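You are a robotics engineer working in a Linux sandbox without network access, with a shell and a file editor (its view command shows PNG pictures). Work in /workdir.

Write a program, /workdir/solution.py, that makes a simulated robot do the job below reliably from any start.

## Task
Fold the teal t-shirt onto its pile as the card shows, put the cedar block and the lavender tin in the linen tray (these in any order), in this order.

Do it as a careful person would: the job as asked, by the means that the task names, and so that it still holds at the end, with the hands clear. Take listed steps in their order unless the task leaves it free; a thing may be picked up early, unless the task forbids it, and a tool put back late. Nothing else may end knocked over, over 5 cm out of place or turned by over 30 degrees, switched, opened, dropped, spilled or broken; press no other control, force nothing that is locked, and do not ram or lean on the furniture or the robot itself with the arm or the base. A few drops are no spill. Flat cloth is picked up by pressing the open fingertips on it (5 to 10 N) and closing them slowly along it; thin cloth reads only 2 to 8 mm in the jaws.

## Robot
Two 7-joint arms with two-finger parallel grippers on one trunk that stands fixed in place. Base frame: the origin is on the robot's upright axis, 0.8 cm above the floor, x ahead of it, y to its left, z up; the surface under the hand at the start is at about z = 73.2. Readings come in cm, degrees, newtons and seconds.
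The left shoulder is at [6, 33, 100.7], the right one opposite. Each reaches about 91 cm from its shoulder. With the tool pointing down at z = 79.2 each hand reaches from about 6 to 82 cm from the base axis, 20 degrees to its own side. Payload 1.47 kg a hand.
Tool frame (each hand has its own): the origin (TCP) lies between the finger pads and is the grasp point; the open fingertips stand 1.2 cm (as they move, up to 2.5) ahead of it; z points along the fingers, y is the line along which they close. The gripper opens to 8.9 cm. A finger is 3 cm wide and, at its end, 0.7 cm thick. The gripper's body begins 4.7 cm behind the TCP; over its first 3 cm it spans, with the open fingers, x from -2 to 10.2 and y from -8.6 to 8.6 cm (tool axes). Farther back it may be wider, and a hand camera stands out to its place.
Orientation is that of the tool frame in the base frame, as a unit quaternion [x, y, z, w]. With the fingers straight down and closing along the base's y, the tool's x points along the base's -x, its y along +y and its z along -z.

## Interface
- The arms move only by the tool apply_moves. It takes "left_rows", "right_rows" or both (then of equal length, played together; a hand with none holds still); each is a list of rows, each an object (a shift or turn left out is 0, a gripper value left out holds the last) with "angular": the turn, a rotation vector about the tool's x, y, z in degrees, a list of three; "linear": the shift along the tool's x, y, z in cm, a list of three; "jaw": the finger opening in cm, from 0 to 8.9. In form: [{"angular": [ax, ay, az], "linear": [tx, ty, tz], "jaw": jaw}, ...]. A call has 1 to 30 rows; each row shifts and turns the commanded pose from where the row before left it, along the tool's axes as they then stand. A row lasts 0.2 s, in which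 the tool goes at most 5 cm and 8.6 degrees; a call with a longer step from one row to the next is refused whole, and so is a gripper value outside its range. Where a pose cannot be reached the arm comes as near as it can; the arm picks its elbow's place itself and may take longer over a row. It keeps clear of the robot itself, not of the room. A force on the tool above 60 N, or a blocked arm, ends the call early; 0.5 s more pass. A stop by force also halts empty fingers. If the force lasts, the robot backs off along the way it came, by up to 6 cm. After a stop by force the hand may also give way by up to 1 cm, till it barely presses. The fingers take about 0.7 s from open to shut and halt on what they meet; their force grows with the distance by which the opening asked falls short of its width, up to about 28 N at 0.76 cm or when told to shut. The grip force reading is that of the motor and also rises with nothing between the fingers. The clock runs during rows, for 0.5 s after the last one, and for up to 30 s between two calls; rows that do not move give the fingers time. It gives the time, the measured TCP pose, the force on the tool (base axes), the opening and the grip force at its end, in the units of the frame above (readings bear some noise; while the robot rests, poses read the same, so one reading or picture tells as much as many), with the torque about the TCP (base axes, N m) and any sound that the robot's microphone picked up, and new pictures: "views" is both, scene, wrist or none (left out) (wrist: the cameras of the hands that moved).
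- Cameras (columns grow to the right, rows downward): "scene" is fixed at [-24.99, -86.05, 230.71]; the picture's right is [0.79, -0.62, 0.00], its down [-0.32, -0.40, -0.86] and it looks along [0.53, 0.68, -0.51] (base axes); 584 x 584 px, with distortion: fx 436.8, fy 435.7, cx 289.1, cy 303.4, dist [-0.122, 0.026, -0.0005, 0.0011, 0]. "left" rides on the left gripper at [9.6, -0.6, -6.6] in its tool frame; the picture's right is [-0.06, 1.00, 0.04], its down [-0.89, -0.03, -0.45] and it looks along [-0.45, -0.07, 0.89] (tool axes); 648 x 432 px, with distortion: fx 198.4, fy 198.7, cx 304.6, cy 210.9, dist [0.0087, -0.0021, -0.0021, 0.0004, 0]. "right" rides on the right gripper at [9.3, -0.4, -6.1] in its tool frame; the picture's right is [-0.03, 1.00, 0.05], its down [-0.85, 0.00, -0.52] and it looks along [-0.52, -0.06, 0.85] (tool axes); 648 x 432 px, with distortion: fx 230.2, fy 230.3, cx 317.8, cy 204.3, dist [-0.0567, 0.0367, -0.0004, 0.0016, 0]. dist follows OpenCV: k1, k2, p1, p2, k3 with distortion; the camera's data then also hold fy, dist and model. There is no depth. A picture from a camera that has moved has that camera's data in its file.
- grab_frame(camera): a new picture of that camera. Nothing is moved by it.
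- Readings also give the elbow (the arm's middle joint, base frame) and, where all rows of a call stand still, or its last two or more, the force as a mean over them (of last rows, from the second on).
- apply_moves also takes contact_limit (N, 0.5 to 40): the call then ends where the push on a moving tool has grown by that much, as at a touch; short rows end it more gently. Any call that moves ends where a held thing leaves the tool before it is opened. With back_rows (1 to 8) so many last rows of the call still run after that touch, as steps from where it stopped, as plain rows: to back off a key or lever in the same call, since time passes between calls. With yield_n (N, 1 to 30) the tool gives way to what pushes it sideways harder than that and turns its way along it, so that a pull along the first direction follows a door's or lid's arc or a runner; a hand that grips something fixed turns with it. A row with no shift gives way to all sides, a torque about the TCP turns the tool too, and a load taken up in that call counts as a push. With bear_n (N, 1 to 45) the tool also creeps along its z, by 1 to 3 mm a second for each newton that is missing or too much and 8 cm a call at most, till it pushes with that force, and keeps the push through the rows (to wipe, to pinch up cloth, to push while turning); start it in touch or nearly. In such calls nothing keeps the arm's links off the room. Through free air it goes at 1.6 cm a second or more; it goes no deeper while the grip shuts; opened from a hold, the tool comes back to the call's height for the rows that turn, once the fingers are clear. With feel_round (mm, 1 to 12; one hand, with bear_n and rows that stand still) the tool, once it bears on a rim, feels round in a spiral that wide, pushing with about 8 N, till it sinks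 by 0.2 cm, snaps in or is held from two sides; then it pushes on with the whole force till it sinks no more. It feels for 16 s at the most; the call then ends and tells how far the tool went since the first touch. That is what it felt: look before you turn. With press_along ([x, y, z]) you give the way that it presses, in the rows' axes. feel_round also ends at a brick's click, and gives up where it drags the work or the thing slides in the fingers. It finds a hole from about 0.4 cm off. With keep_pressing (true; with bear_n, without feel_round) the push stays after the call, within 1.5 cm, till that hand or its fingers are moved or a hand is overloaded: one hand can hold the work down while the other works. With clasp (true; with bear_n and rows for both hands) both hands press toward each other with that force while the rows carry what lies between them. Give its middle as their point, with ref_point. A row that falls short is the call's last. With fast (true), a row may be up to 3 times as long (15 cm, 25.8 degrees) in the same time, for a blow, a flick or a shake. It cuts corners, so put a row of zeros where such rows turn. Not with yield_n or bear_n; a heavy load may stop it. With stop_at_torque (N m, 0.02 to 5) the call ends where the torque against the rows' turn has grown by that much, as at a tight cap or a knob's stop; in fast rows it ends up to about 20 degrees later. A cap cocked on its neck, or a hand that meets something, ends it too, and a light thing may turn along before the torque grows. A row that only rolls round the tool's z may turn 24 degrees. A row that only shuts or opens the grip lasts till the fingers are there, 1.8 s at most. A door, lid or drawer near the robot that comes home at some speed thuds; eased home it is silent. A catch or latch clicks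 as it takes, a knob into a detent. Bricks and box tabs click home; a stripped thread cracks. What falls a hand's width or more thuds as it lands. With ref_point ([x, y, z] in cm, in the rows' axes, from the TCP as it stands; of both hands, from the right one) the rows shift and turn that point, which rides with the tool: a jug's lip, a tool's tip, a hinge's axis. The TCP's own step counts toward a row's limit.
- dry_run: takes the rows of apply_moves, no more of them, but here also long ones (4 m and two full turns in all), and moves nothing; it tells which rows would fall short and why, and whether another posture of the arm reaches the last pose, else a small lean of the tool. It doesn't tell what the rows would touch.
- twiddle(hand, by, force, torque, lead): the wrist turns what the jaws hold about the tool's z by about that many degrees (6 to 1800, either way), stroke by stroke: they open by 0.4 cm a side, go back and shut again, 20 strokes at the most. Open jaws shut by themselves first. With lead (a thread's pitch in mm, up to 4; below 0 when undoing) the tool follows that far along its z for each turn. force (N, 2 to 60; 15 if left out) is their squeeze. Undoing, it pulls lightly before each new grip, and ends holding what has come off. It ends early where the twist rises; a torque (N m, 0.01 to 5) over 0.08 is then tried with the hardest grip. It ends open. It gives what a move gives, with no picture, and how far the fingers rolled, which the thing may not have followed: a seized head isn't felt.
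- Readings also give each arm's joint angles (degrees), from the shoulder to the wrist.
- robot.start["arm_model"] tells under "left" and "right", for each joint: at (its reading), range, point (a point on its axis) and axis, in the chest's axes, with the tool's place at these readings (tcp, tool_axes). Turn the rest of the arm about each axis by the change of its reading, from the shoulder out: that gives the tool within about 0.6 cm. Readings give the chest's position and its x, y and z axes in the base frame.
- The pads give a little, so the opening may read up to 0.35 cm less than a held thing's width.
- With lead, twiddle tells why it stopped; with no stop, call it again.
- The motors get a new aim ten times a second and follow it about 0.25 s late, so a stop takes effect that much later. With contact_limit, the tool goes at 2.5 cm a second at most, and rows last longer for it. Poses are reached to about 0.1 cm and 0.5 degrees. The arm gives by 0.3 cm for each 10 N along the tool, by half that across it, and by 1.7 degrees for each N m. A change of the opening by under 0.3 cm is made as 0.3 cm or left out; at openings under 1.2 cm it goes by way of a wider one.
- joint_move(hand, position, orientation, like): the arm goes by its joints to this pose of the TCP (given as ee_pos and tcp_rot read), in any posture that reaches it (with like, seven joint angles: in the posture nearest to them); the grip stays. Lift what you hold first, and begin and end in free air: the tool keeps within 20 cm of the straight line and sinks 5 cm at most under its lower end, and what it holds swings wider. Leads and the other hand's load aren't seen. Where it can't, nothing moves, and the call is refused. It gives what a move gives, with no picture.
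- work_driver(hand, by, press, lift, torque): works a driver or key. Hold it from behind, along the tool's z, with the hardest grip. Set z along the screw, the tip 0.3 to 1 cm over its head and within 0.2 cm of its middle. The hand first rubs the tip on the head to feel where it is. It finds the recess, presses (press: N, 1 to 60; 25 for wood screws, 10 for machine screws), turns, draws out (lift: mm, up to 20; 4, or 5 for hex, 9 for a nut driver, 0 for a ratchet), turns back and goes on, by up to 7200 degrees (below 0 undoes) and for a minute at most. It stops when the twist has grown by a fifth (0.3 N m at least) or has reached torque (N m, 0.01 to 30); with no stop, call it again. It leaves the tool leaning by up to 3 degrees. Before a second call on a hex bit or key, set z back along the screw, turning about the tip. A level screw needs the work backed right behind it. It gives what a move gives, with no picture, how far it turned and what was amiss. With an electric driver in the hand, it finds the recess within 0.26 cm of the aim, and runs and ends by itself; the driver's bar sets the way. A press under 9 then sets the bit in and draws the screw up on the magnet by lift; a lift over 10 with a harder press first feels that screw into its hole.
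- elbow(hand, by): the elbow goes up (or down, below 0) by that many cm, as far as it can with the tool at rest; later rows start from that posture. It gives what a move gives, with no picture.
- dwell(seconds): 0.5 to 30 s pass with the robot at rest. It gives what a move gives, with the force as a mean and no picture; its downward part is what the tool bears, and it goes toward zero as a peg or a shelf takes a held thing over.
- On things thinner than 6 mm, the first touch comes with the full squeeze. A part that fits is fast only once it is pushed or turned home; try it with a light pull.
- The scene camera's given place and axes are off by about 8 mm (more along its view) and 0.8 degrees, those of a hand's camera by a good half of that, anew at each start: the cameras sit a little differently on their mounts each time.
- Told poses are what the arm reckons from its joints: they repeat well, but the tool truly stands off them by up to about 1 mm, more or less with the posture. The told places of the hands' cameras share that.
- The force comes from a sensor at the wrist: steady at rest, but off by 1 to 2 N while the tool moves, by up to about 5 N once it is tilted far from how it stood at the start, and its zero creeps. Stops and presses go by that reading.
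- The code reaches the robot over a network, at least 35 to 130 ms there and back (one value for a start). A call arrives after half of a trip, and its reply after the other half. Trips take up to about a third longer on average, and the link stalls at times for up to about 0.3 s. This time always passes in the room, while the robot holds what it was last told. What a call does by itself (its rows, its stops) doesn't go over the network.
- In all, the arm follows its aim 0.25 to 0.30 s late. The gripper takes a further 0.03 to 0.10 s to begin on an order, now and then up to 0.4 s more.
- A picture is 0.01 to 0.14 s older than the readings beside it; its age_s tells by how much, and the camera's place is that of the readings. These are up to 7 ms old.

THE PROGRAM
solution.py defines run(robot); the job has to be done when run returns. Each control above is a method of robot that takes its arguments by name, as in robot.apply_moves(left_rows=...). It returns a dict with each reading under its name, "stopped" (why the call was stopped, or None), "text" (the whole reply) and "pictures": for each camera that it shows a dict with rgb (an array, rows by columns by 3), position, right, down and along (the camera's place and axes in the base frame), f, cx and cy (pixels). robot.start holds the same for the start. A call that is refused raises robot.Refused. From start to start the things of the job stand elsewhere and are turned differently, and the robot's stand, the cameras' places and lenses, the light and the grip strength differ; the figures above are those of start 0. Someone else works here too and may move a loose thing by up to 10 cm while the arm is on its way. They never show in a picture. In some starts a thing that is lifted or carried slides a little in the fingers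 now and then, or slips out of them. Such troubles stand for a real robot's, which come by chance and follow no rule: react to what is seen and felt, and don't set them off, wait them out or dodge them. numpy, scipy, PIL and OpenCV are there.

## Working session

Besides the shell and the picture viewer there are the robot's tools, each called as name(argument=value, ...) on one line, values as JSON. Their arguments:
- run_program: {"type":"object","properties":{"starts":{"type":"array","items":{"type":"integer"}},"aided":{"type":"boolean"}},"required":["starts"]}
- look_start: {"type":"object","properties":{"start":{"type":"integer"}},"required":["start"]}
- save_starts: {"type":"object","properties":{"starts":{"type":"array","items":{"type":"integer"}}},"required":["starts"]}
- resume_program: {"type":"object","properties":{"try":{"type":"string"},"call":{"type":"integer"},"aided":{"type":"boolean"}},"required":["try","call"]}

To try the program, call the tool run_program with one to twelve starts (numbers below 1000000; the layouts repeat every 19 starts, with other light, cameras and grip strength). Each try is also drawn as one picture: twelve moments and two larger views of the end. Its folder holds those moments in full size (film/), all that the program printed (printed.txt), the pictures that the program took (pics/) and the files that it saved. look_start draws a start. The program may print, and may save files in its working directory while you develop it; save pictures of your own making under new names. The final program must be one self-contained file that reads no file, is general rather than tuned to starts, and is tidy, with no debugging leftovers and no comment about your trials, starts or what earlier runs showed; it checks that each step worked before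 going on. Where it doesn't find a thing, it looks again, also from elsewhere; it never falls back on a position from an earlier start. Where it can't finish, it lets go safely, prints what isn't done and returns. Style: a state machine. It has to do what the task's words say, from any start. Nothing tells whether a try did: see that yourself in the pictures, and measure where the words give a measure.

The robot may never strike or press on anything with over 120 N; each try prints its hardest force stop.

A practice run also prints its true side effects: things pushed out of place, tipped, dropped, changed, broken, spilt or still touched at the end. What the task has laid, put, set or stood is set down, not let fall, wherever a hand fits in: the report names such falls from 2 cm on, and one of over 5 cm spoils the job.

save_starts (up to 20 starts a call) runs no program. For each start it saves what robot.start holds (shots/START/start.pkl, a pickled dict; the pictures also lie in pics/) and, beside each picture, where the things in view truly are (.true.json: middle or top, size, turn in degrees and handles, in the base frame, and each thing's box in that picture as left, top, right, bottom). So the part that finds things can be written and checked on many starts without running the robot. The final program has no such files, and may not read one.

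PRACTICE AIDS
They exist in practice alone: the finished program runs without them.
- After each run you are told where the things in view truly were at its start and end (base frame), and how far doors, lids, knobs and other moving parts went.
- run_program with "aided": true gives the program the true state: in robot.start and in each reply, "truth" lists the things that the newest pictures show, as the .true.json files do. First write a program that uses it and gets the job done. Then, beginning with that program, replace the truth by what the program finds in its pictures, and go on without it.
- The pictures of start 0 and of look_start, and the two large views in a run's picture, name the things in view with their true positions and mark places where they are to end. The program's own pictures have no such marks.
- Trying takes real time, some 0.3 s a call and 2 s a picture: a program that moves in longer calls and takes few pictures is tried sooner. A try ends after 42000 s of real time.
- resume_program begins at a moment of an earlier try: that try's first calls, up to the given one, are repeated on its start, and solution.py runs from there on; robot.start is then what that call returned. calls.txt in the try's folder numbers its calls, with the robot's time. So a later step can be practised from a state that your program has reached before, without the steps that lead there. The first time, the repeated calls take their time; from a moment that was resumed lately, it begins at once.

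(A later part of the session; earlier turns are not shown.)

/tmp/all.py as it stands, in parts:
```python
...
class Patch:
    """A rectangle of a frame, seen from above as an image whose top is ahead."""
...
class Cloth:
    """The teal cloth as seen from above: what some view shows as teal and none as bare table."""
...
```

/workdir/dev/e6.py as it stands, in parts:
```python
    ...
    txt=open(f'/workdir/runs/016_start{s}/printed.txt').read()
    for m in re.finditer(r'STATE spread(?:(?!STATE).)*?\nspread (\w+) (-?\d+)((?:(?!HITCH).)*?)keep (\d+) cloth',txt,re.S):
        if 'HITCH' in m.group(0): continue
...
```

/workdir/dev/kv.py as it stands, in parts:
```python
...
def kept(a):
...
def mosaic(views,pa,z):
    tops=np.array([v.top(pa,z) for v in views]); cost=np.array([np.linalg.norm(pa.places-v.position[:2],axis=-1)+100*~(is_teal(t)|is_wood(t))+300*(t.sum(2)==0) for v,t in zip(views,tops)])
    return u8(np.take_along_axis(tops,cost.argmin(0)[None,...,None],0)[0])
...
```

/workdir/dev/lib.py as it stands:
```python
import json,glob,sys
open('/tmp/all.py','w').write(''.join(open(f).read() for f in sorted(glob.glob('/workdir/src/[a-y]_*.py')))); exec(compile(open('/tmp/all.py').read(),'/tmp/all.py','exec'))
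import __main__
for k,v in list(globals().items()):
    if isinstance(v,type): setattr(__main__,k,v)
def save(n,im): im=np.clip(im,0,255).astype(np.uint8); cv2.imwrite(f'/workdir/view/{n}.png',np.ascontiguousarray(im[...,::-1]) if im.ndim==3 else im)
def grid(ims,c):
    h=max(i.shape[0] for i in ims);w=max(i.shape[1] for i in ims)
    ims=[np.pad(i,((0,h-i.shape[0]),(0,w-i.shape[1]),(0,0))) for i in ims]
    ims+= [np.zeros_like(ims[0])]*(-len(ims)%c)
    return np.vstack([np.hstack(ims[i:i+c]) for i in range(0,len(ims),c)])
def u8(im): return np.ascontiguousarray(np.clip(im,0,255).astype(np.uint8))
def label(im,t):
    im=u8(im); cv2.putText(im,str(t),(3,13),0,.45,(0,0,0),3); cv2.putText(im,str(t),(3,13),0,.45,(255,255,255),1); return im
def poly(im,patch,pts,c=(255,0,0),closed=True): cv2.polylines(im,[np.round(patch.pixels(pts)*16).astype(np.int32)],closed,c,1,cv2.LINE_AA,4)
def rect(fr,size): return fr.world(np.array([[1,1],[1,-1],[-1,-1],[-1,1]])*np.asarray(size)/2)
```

View /workdir/view/a.png

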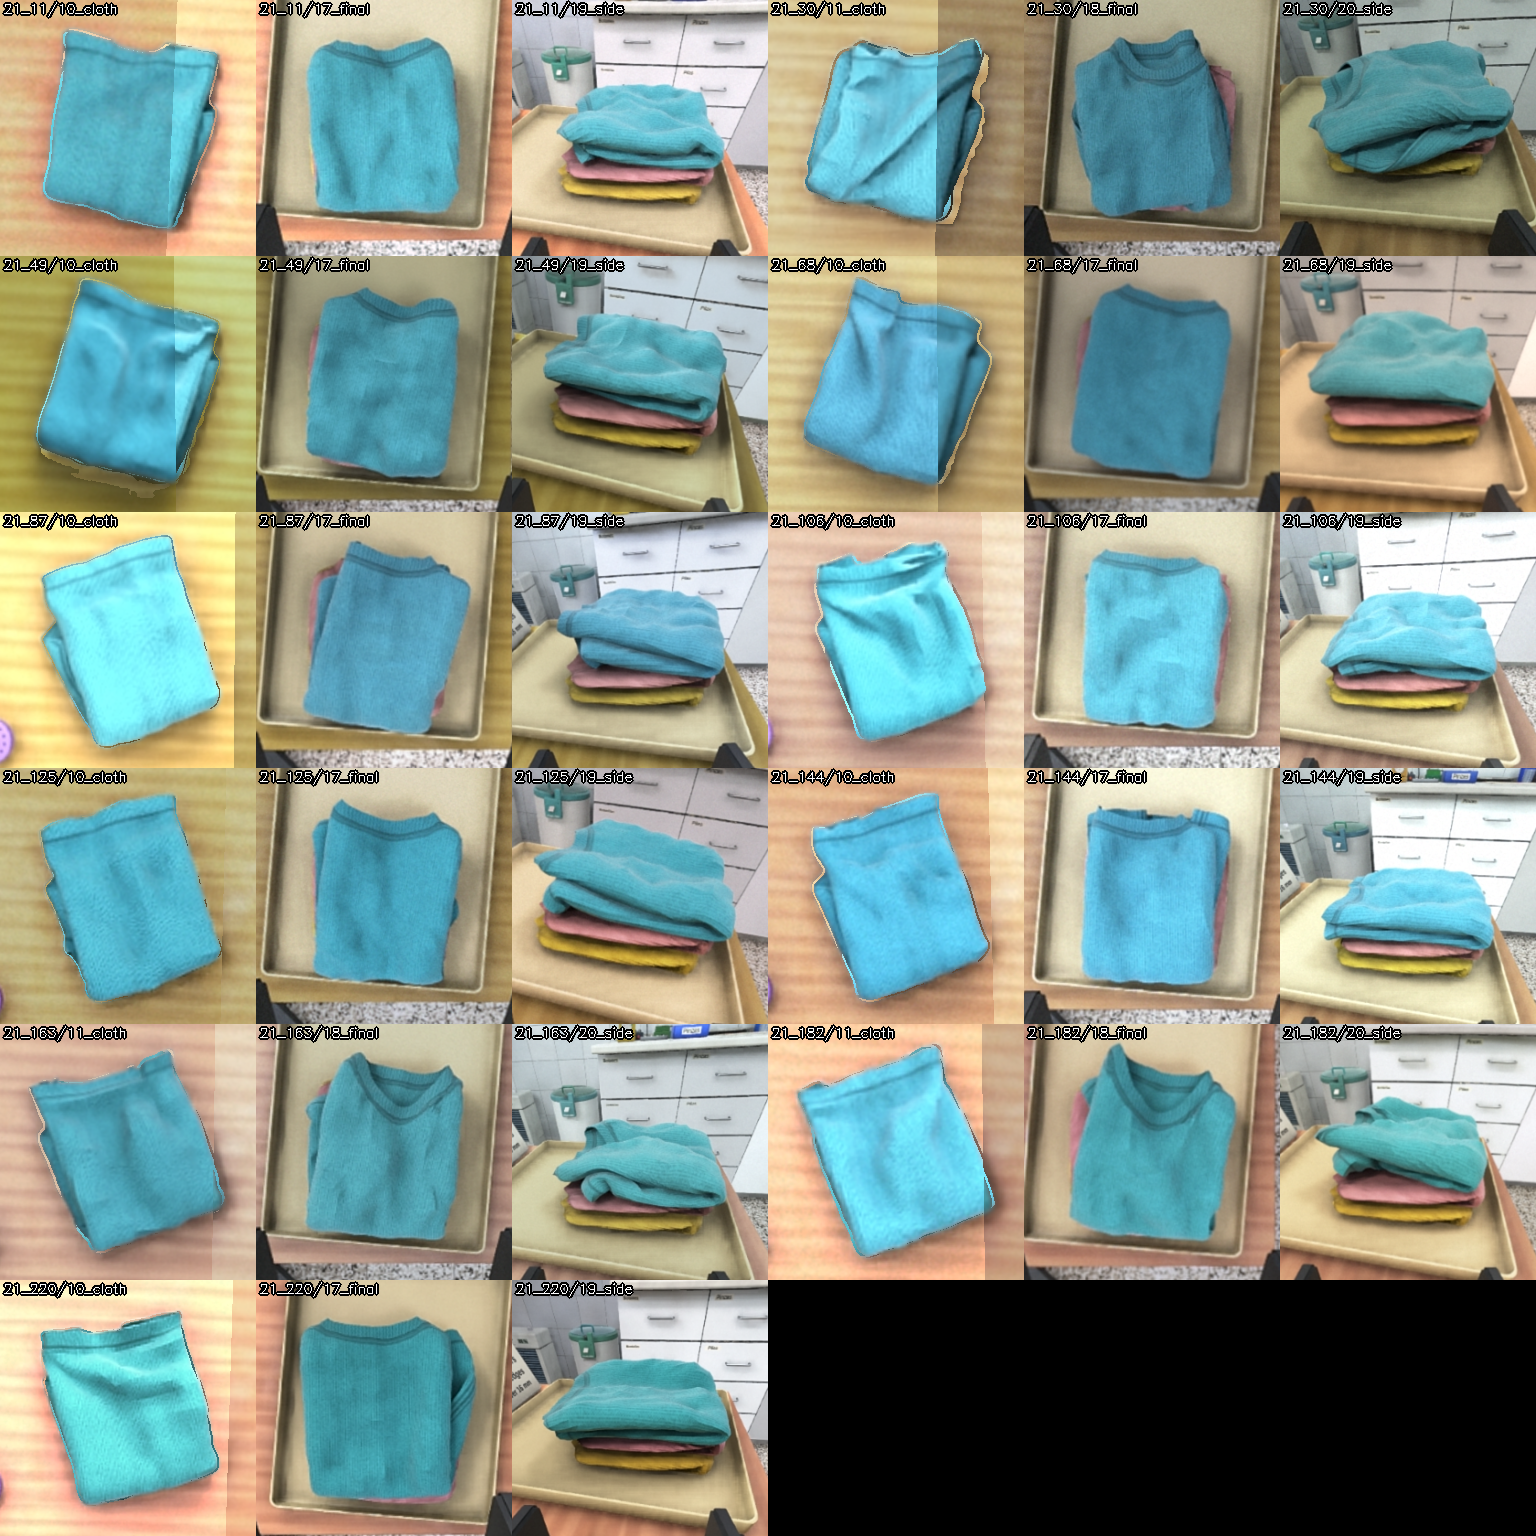

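```bash
cd /workdir/dev; cat > fv.py <<'E'
"""fv.py run starts: before/after the far fold with the hands' places"""
from kv import *
import re
ims=[]
for s in sys.argv[2:]:
    t=open(f'/workdir/runs/{int(sys.argv[1]):03d}_start{s}/printed.txt').read(); i=t.index('STATE fold_far_side')
    n=int(re.findall(r'keep (\d+) cloth',t[:i])[-1]); L=[l for l in t[i:].split('\n')[:8] if l.startswith(('  pinch n8','  carry'))]
    P=np.array([[[float(x) for x in m.split()][:2] for m in re.findall(r'\| [lr] \[([^\]]*)\]',l)] for l in L]); ks=kept(f'{sys.argv[1]}_{s}/{n},{n+1}')
    work=ks[0][1][1]; pa=Patch(work,(-1,34),(-24,24),8); rim=None
    for name,(views,work,z,_) in ks:
        im=mosaic(views,pa,z+.3)
        for h in 0,1: poly(im,pa,P[:,h],(255,0,0))
        if rim is not None: poly(im,pa,rim,(255,255,0))
        rim=Cloth(views,pa,z+.3).rim; ims.append(label(im,name))
save('a',grid(ims,4))
E
python fv.py 21 201 87 144 49 182 30
```

```text
(no output)
```

View /workdir/view/a.png

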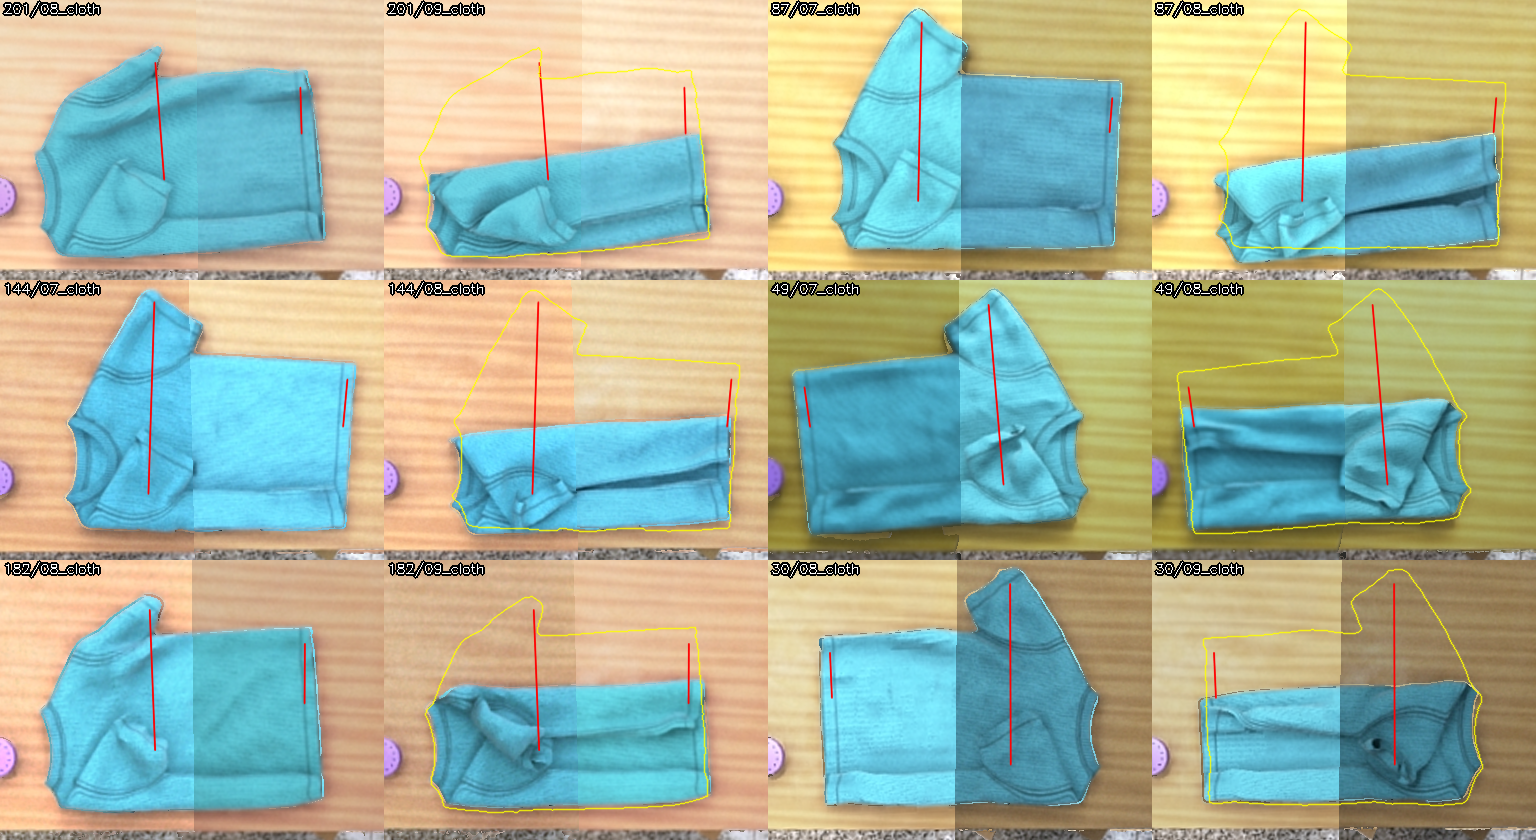

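```bash
cd /workdir; for s in 87 144 201 106; do grep "^STATE fold_far" runs/021_start$s/printed.txt; ls runs/021_start$s/film | tr '\n' ' '; awk '/STATE fold_far_side/,/keep.*cloth/' runs/021_start$s/printed.txt | cut -c1-84 | grep -v "STATE\|keep"; done
```

```text
STATE fold_far_side t 74.2
00_0s.png 01_14s.png 02_29s.png 03_49s.png 04_65s.png 05_78s.png 06_89s.png 07_105s.png 08_119s.png 09_148s.png 10_164s.png 11_180s.png   pinch n13 dt3.6 t78 r296 | l [81.6 -4.7 75. ] F1 3.47 q[ -5  92  65  50 -15  21 -6
  pinch n8 dt2.2 t80 r333 | l [80.6 -5.6 74.5] F5 0.24 q[ -6  91  64  54 -16  17 -67
  carry n12 dt3.1 t83 r391 | l [58.3 -3.8 75.8] F1 0.24 q[ 12  50  31  80 -28  57 -2
  let_go n7 dt2.1 t85 r430 | l [54.6 -3.8 81.9] F0 3.03 q[  9  40  36  88 -25  60 -2
  lift_hands n2 dt1.1 t86 r435 | l [54.6  0.1 89.2] F0 3.03 q[  3  30  38  91 -20  6
  look n11 dt2.8 t89 r438 | l [ 57.8   4.9 103.5] F1 8.87 q[  0  -1  31 116 -29  34 
STATE fold_far_side t 71.9
00_0s.png 01_15s.png 02_37s.png 03_50s.png 04_64s.png 05_83s.png 06_97s.png 07_117s.png 08_133s.png 09_152s.png 10_182s.png 11_198s.png   pinch n13 dt3.8 t76 r276 | l [81.5 -4.7 74.8] F0 3.47 q[ -3  90  61  48 -13  23 -6
  pinch n8 dt2.2 t78 r310 | l [80.6 -5.8 74.4] F5 0.2 q[ -3  89  60  52 -14  19 -65]
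  carry n12 dt3.2 t81 r370 | l [56.7 -3.6 75.7] F2 0.2 q[ 12  47  31  85 -27  55 -24
  let_go n7 dt2.0 t83 r407 | l [54.8 -3.8 81.7] F1 3.0 q[ 10  40  35  88 -25  60 -24
  lift_hands n2 dt1.0 t84 r411 | l [54.8  0.2 89.1] F0 3.0 q[  3  30  38  90 -20  66
  look n11 dt2.9 t87 r414 | l [ 57.7   4.8 103.4] F1 8.89 q[  1  -1  31 116 -30  35 
STATE fold_far_side t 102.4
00_0s.png 01_24s.png 02_43s.png 03_56s.png 04_76s.png 05_96s.png 06_116s.png 07_142s.png 08_174s.png 09_200s.png 10_235s.png 11_262s.png   pinch n13 dt4.6 t107 r534 | l [76.4 -4.7 74.9] F0 3.48 q[ -3  79  53  58 -30  32 -
  pinch n8 dt2.2 t109 r564 | l [75.3 -5.5 74.3] F5 0.28 q[ -4  78  52  61 -30  30 -4
  carry n8 dt2.3 t112 r603 | l [60.6 -5.7 76.7] F1 0.28 q[ 13  57  37  67 -34  65 -1
  let_go n7 dt2.3 t114 r645 | l [56.9 -6.3 82.8] F0 2.96 q[  9  48  42  76 -33  67 -
  lift_hands n2 dt1.8 t116 r648 | l [56.9 -2.3 89.3] F0 2.96 q[  3  39  45  80 -28  
  look n11 dt2.8 t118 r651 | l [ 57.5   5.  103.6] F1 8.88 q[ -8  -2  40 116 -28  34
STATE fold_far_side t 75.8
00_0s.png 01_14s.png 02_36s.png 03_48s.png 04_59s.png 05_80s.png 06_92s.png 07_109s.png 08_124s.png 09_141s.png 10_172s.png 11_189s.png   pinch n13 dt4.1 t80 r277 | l [80.8 -2.8 74.8] F1 3.49 q[ -3  86  54  47   2  30 -8
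  pinch n8 dt2.2 t82 r315 | l [79.7 -4.  74.3] F5 0.27 q[ -4  85  54  53   2  26 -80
  carry n12 dt3.2 t85 r377 | l [57.5 -1.9 75.8] F0 0.27 q[ 17  43  21  87 -18  52 -2
  let_go n7 dt2.2 t88 r414 | l [55.6 -2.2 81.9] F0 3.0 q[ 16  36  23  90 -16  57 -29
  lift_hands n2 dt1.8 t89 r419 | l [55.5  1.8 89.2] F0 3.0 q[ 11  26  25  92 -12  63
  look n11 dt2.9 t92 r422 | l [ 57.8   5.2 103.4] F1 8.88 q[ 13  -1  18 116 -30  34 
```

```bash
cd /workdir; wc -l src/*.py; cat src/a_base.py
```

```text
  274 src/a_base.py
  253 src/b_eyes.py
  151 src/c_shirt.py
  244 src/d_job.py
  353 src/e_fold.py
  115 src/f_things.py
   53 src/z_dev.py
 1443 total
"""Folds the teal t-shirt onto its pile, then puts the cedar block and the lavender tin in the tray.

Lengths are in cm, angles in degrees and places in the base frame. Poses of a hand are those of its
fingertips. The job is a state machine (class Job): each state looks, acts and names the next state.
"""
from collections import Counter, namedtuple
import os, pickle, time, re  #D

import cv2
import numpy as np
from scipy import ndimage
from scipy.optimize import least_squares, minimize
from scipy.spatial.transform import Rotation

HANDS = ("left", "right")
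SIDE = {"left": 1, "right": -1}
OTHER = {"left": "right", "right": "left"}
UP = np.array([0.0, 0.0, 1.0])
WIDE = 8.9                  # the jaws' widest opening
FINGER_HALF_WIDTH = 1.45
FINGER_LENGTH = 2.5         # from the TCP to the tips of nearly shut fingers
CAMERA_MOUNT = np.array([9.5, 0.0, -6.4])
CAMERA_DOWN_TILT = 29       # the tilt at which a hand's camera looks straight down
EASY_STRETCH = 61.0
FULL_STRETCH = 64.0
ELBOW_UP = [20, -10, 0, 120, 0, 45, 0]
ROUGH_TABLE_Z = 73.7
T0 = time.time()  #D
START = int(os.getcwd().split('start')[-1].split('_')[0]) if 'start' in os.getcwd() else -1  #D
np.set_printoptions(precision=1, suppress=True, linewidth=200)  #D
KEPT = [0]  #D
def keep(name, thing):  #D
    KEPT[0] += 1; print('  keep', KEPT[0], name)  #D
    import __main__  #D
    for k, v in list(globals().items()):  #D
        if isinstance(v, type) and v.__module__ == '<run_path>': v.__module__ = '__main__'; setattr(__main__, k, v)  #D
    if START >= 0: pickle.dump(thing, open(f'k{KEPT[0]:03d}_{name}.pkl', 'wb'))  #D


class Hitch(Exception):
    """A step did not go as planned."""


# ---------------------------------------------------------------- geometry

def turn(axis, degrees):
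    return Rotation.from_euler(axis, degrees, degrees=True).as_matrix()


def heading(degrees):
    return np.array([np.cos(np.radians(degrees)), np.sin(np.radians(degrees))])


def bearing(vector):
    return float(np.degrees(np.arctan2(vector[1], vector[0])))


def wrap(degrees, period=360.0):
    return (degrees + period / 2) % period - period / 2


def length(vector):
    return float(np.linalg.norm(vector))


def unit(vector):
    return np.asarray(vector, float) / max(length(vector), 1e-9)


def at(xy, z):
    return np.array([xy[0], xy[1], z], float)


def blend(axes, other, share):
    """The orientation that lies this share of the way from one to the other."""
    return axes @ Rotation.from_rotvec(Rotation.from_matrix(axes.T @ other).as_rotvec() * share).as_matrix()


class Frame:
    """A level frame with coordinates (ahead, left)."""

    def __init__(self, origin, yaw):
        self.origin = np.array(origin[:2], float)
        self.yaw = float(yaw)
        self.axes = np.array([heading(yaw), heading(yaw + 90)])
        self.ahead, self.left = self.axes

    def world(self, local):
        return self.origin + np.asarray(local, float) @ self.axes

    def local(self, world):
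        return (np.asarray(world, float)[..., :2] - self.origin) @ self.axes.T


# ---------------------------------------------------------------- the arms

Goal = namedtuple("Goal", "tip axes jaw", defaults=(None, None, None))


def aim(yaw, tilt):
    """Tool axes with the fingers tilted from straight down toward yaw, and the camera on that side."""
    return turn("z", yaw) @ turn("y", -tilt) @ np.diag([1.0, -1.0, -1.0])


def level(yaw, pitch, side):
    """Tool axes with one finger over the other, heading toward yaw and pitched down; the camera is on this side."""
    return aim(yaw, 90 - pitch) @ turn("z", -90 * side)


def tip_offset(axes):
    """From the TCP to the lowest edge of the fingertips."""
    return axes @ [-FINGER_HALF_WIDTH * np.clip(axes[2, 0] / 0.4, -1, 1), 0, FINGER_LENGTH]


def shoulder(hand):
    return np.array([6.0, 33.0 * SIDE[hand], 100.7])


def outward(hand, place):
    """The bearing of a place from a hand's shoulder."""
    return bearing(np.asarray(place)[:2] - shoulder(hand)[:2])


def stretch(hand, tip, axes):
    """How far the upper arm and the forearm have to span for this pose."""
    wrist = tip - tip_offset(axes) - 24.7 * axes[:, 2] - shoulder(hand)
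    along = wrist @ axes[:, 2]
    return float(np.hypot(along, np.sqrt(max(wrist @ wrist - along ** 2, 0)) - 7.6))


def reaching(hand, tip, yaw, least=0, most=65):
    """The axes of this yaw with the least tilt at which the hand reaches the place with ease."""
    choices = [aim(yaw, tilt) for tilt in np.arange(least, most + 1, 2.5)]
    spans = np.array([stretch(hand, tip, axes) for axes in choices])
    return choices[int(np.argmax(spans <= max(EASY_STRETCH, spans.min() + 0.5)))]


def leaning(axes, toward, degrees):
    """These axes with the fingers swung toward a bearing."""
    return Rotation.from_rotvec(at(heading(toward - 90), 0) * degrees, degrees=True).as_matrix() @ axes


def within_reach(hand, goal, limit=FULL_STRETCH):
    """The goal with the fingers swung outward, and then drawn in, as far as the arm's length demands."""
    tip, axes = goal.tip, goal.axes
    while stretch(hand, tip, axes) > limit:
        swung = leaning(axes, outward(hand, tip), 2)
        if swung[2, 2] < -0.4 and stretch(hand, tip, swung) < stretch(hand, tip, axes) - 0.1:
            axes = swung
        else:
            tip = tip - at(0.3 * heading(outward(hand, tip)), 0)
    return Goal(tip, axes, goal.jaw)


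def camera_at(place, yaw=0, tilt=CAMERA_DOWN_TILT):
    """The goal that brings a hand's camera to this place, with the fingers out of the way."""
    axes = aim(yaw, tilt)
    return Goal(np.asarray(place, float) - axes @ CAMERA_MOUNT + tip_offset(axes), axes, WIDE)


class Leg:
    """A straight move of one or both hands to their goals; with ramp the jaws move evenly along it."""

    def __init__(self, goals, rows=1, step=4.8, ramp=False):
        self.goals, self.rows, self.step, self.ramp = goals, rows, step, ramp


class Arms:
    """Moves the hands through legs and keeps the newest readings."""

    def __init__(self, robot):
        self.robot = robot
        self.reply = robot.start
        self.jaw = dict.fromkeys(HANDS, WIDE)
        self.sunk = dict.fromkeys(HANDS, 0.0)   # how far a pressing hand's aim lies under its place

    def axes(self, hand):
        return Rotation.from_quat(self.reply[hand + "_tcp_rot"]).as_matrix()

    def tip(self, hand):
        return np.array(self.reply[hand + "_ee_pos"], float) + tip_offset(self.axes(hand))

    def gap(self, hand):
        return float(self.reply[hand + "_finger_gap"])

    def joints(self, hand):
        return np.array(self.reply[hand + "_joint angles"], float)

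    def force(self, hand):
        return np.array(self.reply[hand + "_force"], float)

    def _tracks(self, legs, coarse=False):
        """For each hand that the legs name, its poses row by row, from where it is aimed now."""
        tracks = {hand: [Goal(self.tip(hand) - self.sunk[hand] * UP, self.axes(hand), self.jaw[hand])]
                  for hand in HANDS if any(hand in leg.goals for leg in legs)}
        for leg in legs:
            count, ends = leg.rows, {}
            for hand, track in tracks.items():
                now = track[-1]
                end = Goal(*(old if new is None else new for old, new in zip(now, leg.goals.get(hand, Goal()))))
                end = within_reach(hand, end)
                angle = Rotation.from_matrix(now.axes.T @ end.axes).magnitude()
                count = max(count, int(np.ceil(max((length(end.tip - now.tip) + 6 * angle) / leg.step,
                                                   np.degrees(angle) / 8.4))))
                ends[hand] = now, end
            count = 1 if coarse else count
            for hand, (now, end) in ends.items():
                for share in np.arange(1, count + 1) / count:
                    jaw = now.jaw + (end.jaw - now.jaw) * share if leg.ramp else end.jaw
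                    tracks[hand].append(Goal(now.tip + (end.tip - now.tip) * share,
                                             blend(now.axes, end.axes, share), jaw))
        return tracks

    @staticmethod
    def _rows(track):
        rows = []
        for now, then in zip(track, track[1:]):
            shift = (then.tip - tip_offset(then.axes)) - (now.tip - tip_offset(now.axes))
            row = {"linear": (now.axes.T @ shift).tolist(),
                   "angular": Rotation.from_matrix(now.axes.T @ then.axes).as_rotvec(degrees=True).tolist()}
            if then.jaw != now.jaw:
                row["jaw"] = float(np.clip(then.jaw, 0, WIDE))
            rows.append(row)
        return rows

    def move(self, *legs, **options):
        """Plays the legs. Tells whether a touch that was asked for ended them; any other stop is a hitch."""
        tracks = self._tracks(legs)
        count = len(next(iter(tracks.values()))) - 1
        t = self.reply['time_s']  #D
        for first in range(0, count, 30):
            parts = {hand: track[first:first + 31] for hand, track in tracks.items()}
            try:
                self.reply = self.robot.apply_moves(
                    **{hand + "_rows": self._rows(part) for hand, part in parts.items()}, **options)
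            except self.robot.Refused as refusal:
                raise Hitch(f"a move was refused: {refusal}") from refusal
            self.show(count, t)  #D
            for hand, part in parts.items():
                self.jaw[hand] = part[-1].jaw
                self.sunk[hand] = 0.4 if "bear_n" in options else 0.0
            if self.reply["stopped"] and "contact_limit" in options:
                return True
            if self.reply["stopped"] or "out of reach" in self.reply["text"]:
                raise Hitch(self.reply["stopped"] or "a pose was out of reach")
        return False

    def can_move(self, *legs):
        """Whether the arms reach every pose of these legs without meeting each other."""
        rows = {hand + "_rows": self._rows(track) for hand, track in self._tracks(legs, coarse=True).items()}
        try:
            text = self.robot.dry_run(**rows)["text"]
            if 'fall short' in text: print('  dry n', re.sub(r'hand would fall short: row [0-9, ]*|\(1 is at the shoulder\)', '', text).replace('\n', ' ')[:250])  #D
            return "fall short" not in text
        except self.robot.Refused:
            return False

    def show(self, count, t):  #D
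        import inspect; L = self.reply; f = inspect.currentframe().f_back.f_back  #D
        print(f"  {f.f_code.co_name} n{count} dt{L['time_s']-t:.1f} t{L['time_s']:.0f} r{time.time()-T0:.0f}", *[f"| {h[0]} {self.tip(h)} F{length(self.force(h)):.0f} {self.gap(h)} q{self.joints(h).astype(int)}" for h in HANDS], 'STOP ' + L['stopped'][:70] if L['stopped'] else '')  #D
        for l in L['text'].split('\n'):  #D
            if not l.startswith(('time_s', 'left_', 'right_', 'chest', 'head pan', 'stopped', 'left joints', 'right joints', 'pictures')): print('     !', l[:220])  #D
    def swing(self, hand, goal, like=ELBOW_UP):
        """Brings an arm to a goal by its joints, in the posture that leaves it the most room."""
        try:
            self.reply = self.robot.joint_move(
                hand=hand, position=(goal.tip - tip_offset(goal.axes)).tolist(),
                orientation=Rotation.from_matrix(goal.axes).as_quat().tolist(), like=like)
        except self.robot.Refused as refusal:
            raise Hitch(f"a move by the joints was refused: {refusal}") from refusal
        self.sunk[hand] = 0.0
        self.show(0, 0)  #D
```

```bash
cd /workdir; cat src/b_eyes.py
```

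```text
# ---------------------------------------------------------------- pictures

class Patch:
    """A rectangle of a frame, seen from above as an image whose top is ahead."""

    def __init__(self, frame, ahead, left, scale):
        self.frame, self.scale = frame, scale
        self.corner = np.array([ahead[1], left[1]], float)
        self.shape = (int((ahead[1] - ahead[0]) * scale), int((left[1] - left[0]) * scale))
        self.places = self.world(np.stack(np.meshgrid(np.arange(self.shape[1]), np.arange(self.shape[0])), -1))

    @classmethod
    def around(cls, place, radius, scale, yaw=0):
        return cls(Frame(place, yaw), (-radius, radius), (-radius, radius), scale)

    def world(self, pixels):
        return self.frame.world(self.corner - np.asarray(pixels, float)[..., ::-1] / self.scale)

    def pixels(self, world):
        return ((self.corner - self.frame.local(world)) * self.scale)[..., ::-1]

    def sample(self, image, world):
        pixels = self.pixels(world)
        values = ndimage.map_coordinates(np.asarray(image, np.float32), pixels.reshape(-1, 2).T[::-1], order=1)
        return values.reshape(pixels.shape[:-1])

    def blobs(self, mask, least):
        """The connected parts of a mask of at least this area, largest first."""
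        count, labels, stats, _ = cv2.connectedComponentsWithStats(mask.astype(np.uint8))
        order = sorted(range(1, count), key=lambda index: -stats[index, cv2.CC_STAT_AREA])
        return [labels == index for index in order if stats[index, cv2.CC_STAT_AREA] >= least * self.scale ** 2]

    def outline(self, mask):
        contours, _ = cv2.findContours(mask.astype(np.uint8), cv2.RETR_EXTERNAL, cv2.CHAIN_APPROX_NONE)
        return self.world(max(contours, key=cv2.contourArea)[:, 0])

    def depth(self, mask):
        """How far inside the mask each pixel lies; below zero outside it."""
        inside, outside = (cv2.distanceTransform(part.astype(np.uint8), cv2.DIST_L2, 5) for part in (mask, ~mask))
        return np.where(mask, inside - 0.5, 0.5 - outside) / self.scale


class View:
    """A picture with its camera's place, set right by the error (shift, turn) of that camera's mount."""

    def __init__(self, picture, error=np.zeros(6), white=np.ones(3)):
        told = np.array([picture["right"], picture["down"], picture["along"]], float).T
        self.position = np.array(picture["position"], float) + told @ error[:3]
        self.axes = told @ Rotation.from_rotvec(error[3:], degrees=True).as_matrix()
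        self.focal = np.array([picture["f"], picture.get("fy", picture["f"])], float)
        self.centre = np.array([picture["cx"], picture["cy"]], float)
        self.distortion = np.array(picture.get("dist", np.zeros(5)), float)
        self.rgb, self.white = np.asarray(picture["rgb"], np.uint8), white

    def project(self, points):
        local = (points - self.position) @ self.axes
        x, y = (local[..., axis] / np.maximum(local[..., 2], 1e-3) for axis in (0, 1))
        k1, k2, p1, p2, k3 = self.distortion
        r2 = x * x + y * y
        gain = 1 + r2 * (k1 + r2 * (k2 + r2 * k3))
        pixels = np.stack([x * gain + 2 * p1 * x * y + p2 * (r2 + 2 * x * x),
                           y * gain + p1 * (r2 + 2 * y * y) + 2 * p2 * x * y], -1) * self.focal + self.centre
        pixels[(r2 > 9) | (1 + r2 * (3 * k1 + r2 * (5 * k2 + 7 * r2 * k3)) < 0.1)] = -1e4
        return pixels

    def rays(self, pixels):
        """The directions of these pixels in the camera's own axes."""
        lens = np.array([[self.focal[0], 0, self.centre[0]], [0, self.focal[1], self.centre[1]], [0, 0, 1]])
        flat = cv2.undistortPointsIter(np.array(pixels, float).reshape(-1, 1, 2), lens, self.distortion,
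                                       None, None, (3, 40, 1e-6)).reshape(-1, 2)
        rays = np.column_stack([flat, np.ones(len(flat))])
        return rays / np.linalg.norm(rays, axis=1, keepdims=True)

    def top(self, patch, z):
        """The patch at this height in true colours; black where the picture does not show it."""
        pixels = self.project(np.dstack([patch.places, np.full(patch.shape, z)])).astype(np.float32)
        image = cv2.remap(self.rgb, pixels, None, cv2.INTER_CUBIC, borderMode=cv2.BORDER_REPLICATE)
        seen = np.all((pixels >= 0) & (pixels <= np.array(self.rgb.shape[1::-1]) - 1), axis=-1)
        levels = np.arange(256.0)[:, None, None]
        balance = levels / self.white ** (1 - (levels / 255) ** 10)      # what is overexposed stays so
        return cv2.LUT(image, balance.astype(np.float32)) * seen[..., None]


def colour_cast(picture):
    """A camera's colour cast, from the grey floor in the lower half of a picture."""
    rgb = cv2.blur(np.asarray(picture["rgb"], np.uint8), (7, 7))
    floor = rgb[len(rgb) // 2:].reshape(-1, 3).astype(float)
    floor = floor[(floor.min(axis=1) > 50) & (floor.max(axis=1) < 245)]
    return np.median(floor / floor.mean(axis=1, keepdims=True), axis=0) if len(floor) else np.ones(3)


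def mount_errors(shots):
    """The errors of the cameras' mounts at which the rays to the same spots in several pictures meet."""
    sift = cv2.SIFT_create(1500, contrastThreshold=0.015, enable_precise_upscale=True)
    features = []
    for _, picture in shots:
        view = View(picture)
        spots, marks = sift.detectAndCompute(cv2.cvtColor(view.rgb, cv2.COLOR_RGB2GRAY), None)
        features.append((view.rays([spot.pt for spot in spots]), marks))
    pairs = np.array([(i, j, *features[i][0][best.queryIdx], *features[j][0][best.trainIdx])
                      for i in range(len(shots)) for j in range(i)
                      for best, second in cv2.BFMatcher().knnMatch(features[i][1], features[j][1], 2)
                      if best.distance < 0.8 * second.distance])
    first, second = pairs[:, :2].astype(int).T

    def meeting(errors):
        """By how many pixels the rays of each pair miss each other, and how far off and how high they meet."""
        views = [View(picture, errors.reshape(2, 6)[HANDS.index(hand)]) for hand, picture in shots]
        axes, origins = np.array([view.axes for view in views]), np.array([view.position for view in views])
        one = np.einsum("nij,nj->ni", axes[first], pairs[:, 2:5])
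        two = np.einsum("nij,nj->ni", axes[second], pairs[:, 5:8])
        base, normal = origins[second] - origins[first], np.cross(one, two)
        miss = (base * normal).sum(1) / np.sqrt((np.cross(base, one) ** 2 + np.cross(base, two) ** 2).sum(1))
        distance = (np.cross(base, two) * normal).sum(1) / ((normal ** 2).sum(1) + 1e-9)
        return 230 * miss, distance, origins[first, 2] + one[:, 2] * distance

    errors = np.zeros(12)
    for limit, scale in ((12, 2), (1.5, 0.3)):
        miss, distance, height = meeting(errors)
        sound = (np.abs(miss) < limit) & (distance > 15) & (height > -15)
        weight = np.where(height[sound] > ROUGH_TABLE_Z - 10, 1.0, 0.3)
        errors = least_squares(lambda trial: np.concatenate([meeting(trial)[0][sound] * weight, 0.8 * trial]),
                               errors, loss="soft_l1", f_scale=scale, max_nfev=15).x
    return dict(zip(HANDS, errors.reshape(2, 6)))


# ---------------------------------------------------------------- finding things

def coloured(image, hue, spread, saturation):
    hsv = cv2.cvtColor(cv2.GaussianBlur(image, (0, 0), 1.0), cv2.COLOR_RGB2HSV)
    return (np.abs(wrap(hsv[..., 0] - hue)) < spread) & (hsv[..., 1] > saturation) & (hsv[..., 2] > 25)


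def is_teal(image):
    return coloured(image, 178, 37, 0.22)


def is_wood(image):
    return coloured(image, 45, 45, 0.13) & (image[..., 0] > 90)


def is_pink(image):
    return coloured(image, 345, 35, 0.09)


def box_of(points):
    """The frame (long side ahead) and the size of the least rectangle round these points."""
    centre, size, yaw = cv2.minAreaRect(np.asarray(points, np.float32))
    return Frame(centre, yaw if size[0] >= size[1] else yaw + 90), np.sort(size)[::-1]


def strongest_step(patch, image, origin, yaw, offsets, half_length, enough=np.inf):
    """Among lines across this heading, the offset and size of the image's greatest rise, or its first great enough."""
    grid = np.stack(np.meshgrid(offsets, np.linspace(-half_length, half_length, 40), indexing="ij"), -1)
    frame = Frame(origin, yaw)
    rise = patch.sample(image, frame.world(grid + [0.25, 0])) - patch.sample(image, frame.world(grid - [0.25, 0]))
    steps = np.sort(rise, axis=1)[:, 6:-6].mean(axis=1)
    if steps.max() > enough:
        steps = steps[offsets < offsets[np.argmax(steps > enough)] + 0.7]
    return float(offsets[np.argmax(steps)]), float(steps.max())


def find_table_edge(views, z):
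    """A frame on the table's near edge that heads across the table."""
    patch = Patch(Frame((0, 0), 0), (25, 75), (-40, 40), 4)
    tops = [view.top(patch, z) for view in views]
    warmth = cv2.GaussianBlur(sum((top[..., 0] - top[..., 2]) / (top[..., 0] + 30) for top in tops), (0, 0), 1.5)
    yaw, (offset, _) = max(((yaw, strongest_step(patch, warmth, (0, 0), yaw, np.arange(35, 65, 0.25), 28))
                            for yaw in np.arange(-20, 20.1, 0.5)), key=lambda found: found[1][1])
    return Frame(offset * heading(yaw), yaw)


Pile = namedtuple("Pile", "frame size top")       # the frame heads toward the collar
Tray = namedtuple("Tray", "frame width")          # the frame is at the far wall and heads out of the tray
Thing = namedtuple("Thing", "frame size")         # the frame heads along the long side


def find_pile(view, patch, top, yaw):
    """The pile whose top is at this height; its collar is at the end that shows seams."""
    image = view.top(patch, top - 0.7)
    blobs = patch.blobs(ndimage.binary_opening(ndimage.binary_fill_holes(is_pink(image)), iterations=2), 150)
    blobs = [blob for blob in blobs if box_of(patch.outline(blob))[1][0] < 24]
    if not blobs:
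        return None
    mask = ndimage.binary_fill_holes(blobs[0])
    points = patch.places[mask][::7]
    middle = points.mean(axis=0)
    frame = max((Frame(middle, yaw + off) for off in np.arange(-30, 30.1, 0.5)),
                key=lambda trial: patch.sample(mask, trial.world(trial.local(points) * [1, -1])).sum())
    outline = frame.local(patch.outline(mask))
    frame = Frame(frame.world((outline.min(axis=0) + outline.max(axis=0)) / 2), frame.yaw)
    grey = cv2.GaussianBlur(image.mean(axis=2), (0, 0), 1.5)
    end = np.stack(np.meshgrid(np.arange(1.5, 6.5, 0.2), np.arange(-2.5, 2.6, 0.5)), -1)
    seams = [np.abs(np.diff(patch.sample(grey, frame.world(way * end)).mean(axis=0), 2)).sum() for way in (1, -1)]
    return Pile(Frame(frame.origin, frame.yaw + 180 * (seams[1] > 1.5 * seams[0])), np.ptp(outline, axis=0), top)


def find_tray(view, z, pile):
    """The tray round the pile, by the step from its shaded inner walls to its bright rim."""
    ahead = wrap(pile.frame.yaw, 180)
    floor = pile.frame.origin + 9 * heading(ahead)
    patch = Patch.around(floor, 22, 8)
    brightness = np.log(view.top(patch, z + 2.2)[..., 1] + 20)

    def walls(yaw, ways):
        return np.array([strongest_step(patch, brightness, floor, yaw + way, np.arange(8, 17, 0.1), 8, 0.08)
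                         for way in ways]).T

    yaw = max(ahead + np.arange(-10, 10.1, 0.5), key=lambda trial: walls(trial, (90, -90))[1].sum())
    (far, left, right), steps = walls(yaw, (0, 90, -90))
    if steps.min() < 0.04:
        return None
    return Tray(Frame(Frame(floor, yaw).world([far, (left - right) / 2]), yaw), left + right)


def find_tin(view, patch, z, allowed):
    """The tin is a small compact patch of lavender, or of white where the light glares on its lid."""
    top = view.top(patch, z + 1.4)
    red, green, blue = cv2.split(cv2.GaussianBlur(top, (0, 0), 1.0))
    lavender = coloured(top, 275, 35, 0.15)
    for mask in lavender | (blue > 0.96 * green) & (red > 0.93 * green) & (red > 130), lavender:
        for blob in patch.blobs(ndimage.binary_opening(ndimage.binary_fill_holes(mask & allowed), iterations=2), 8):
            centre, radius = cv2.minEnclosingCircle(patch.outline(blob).astype(np.float32))
            ring = centre + (radius + 1) * np.array([heading(angle) for angle in range(0, 360, 10)])
            compact = blob.sum() > 1.7 * (radius * patch.scale) ** 2
            if 1.8 < radius < 4.2 and compact and patch.sample(blue < 0.93 * red, ring).mean() > 0.65:
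                return Thing(Frame(centre, 0), np.full(2, 2 * radius))
    return None


def find_block(view, patch, z, allowed):
    """The block is the sharp-edged oblong that is redder than the wood round it."""
    top = view.top(patch, z + 1.4)
    smooth = cv2.GaussianBlur(top, (0, 0), 0.12 * patch.scale) + 10
    redness = np.log(smooth[..., 0] / smooth[..., 1]) - 0.3 * np.log(smooth[..., 1])
    warm = coloured(top, 25, 45, 0.1) & allowed
    if not warm.any():
        return None
    found, best = None, 0.03
    for level in np.median(redness[warm]) + np.arange(0.03, 0.5, 0.025):
        mask = ndimage.binary_opening((redness > level) & warm, iterations=max(1, int(0.3 * patch.scale)))
        for blob in patch.blobs(mask, 8):
            frame, size = box_of(patch.outline(blob))
            filled = ndimage.binary_fill_holes(blob).sum() / patch.scale ** 2 / np.prod(size + 1 / patch.scale)
            if 4.5 < size[0] < 8.5 and 1.6 < size[1] < 5.2 and filled > 0.75:
                depth = patch.depth(blob)
                inner, outer = (depth > 0) & (depth < 0.5), (depth < 0) & (depth > -0.5)
                score = (np.median(redness[inner]) - np.percentile(redness[outer], 70)) * filled ** 3
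                if score > best and warm[outer].mean() > 0.6:
                    found, best = Thing(frame, size), score
    return found
```

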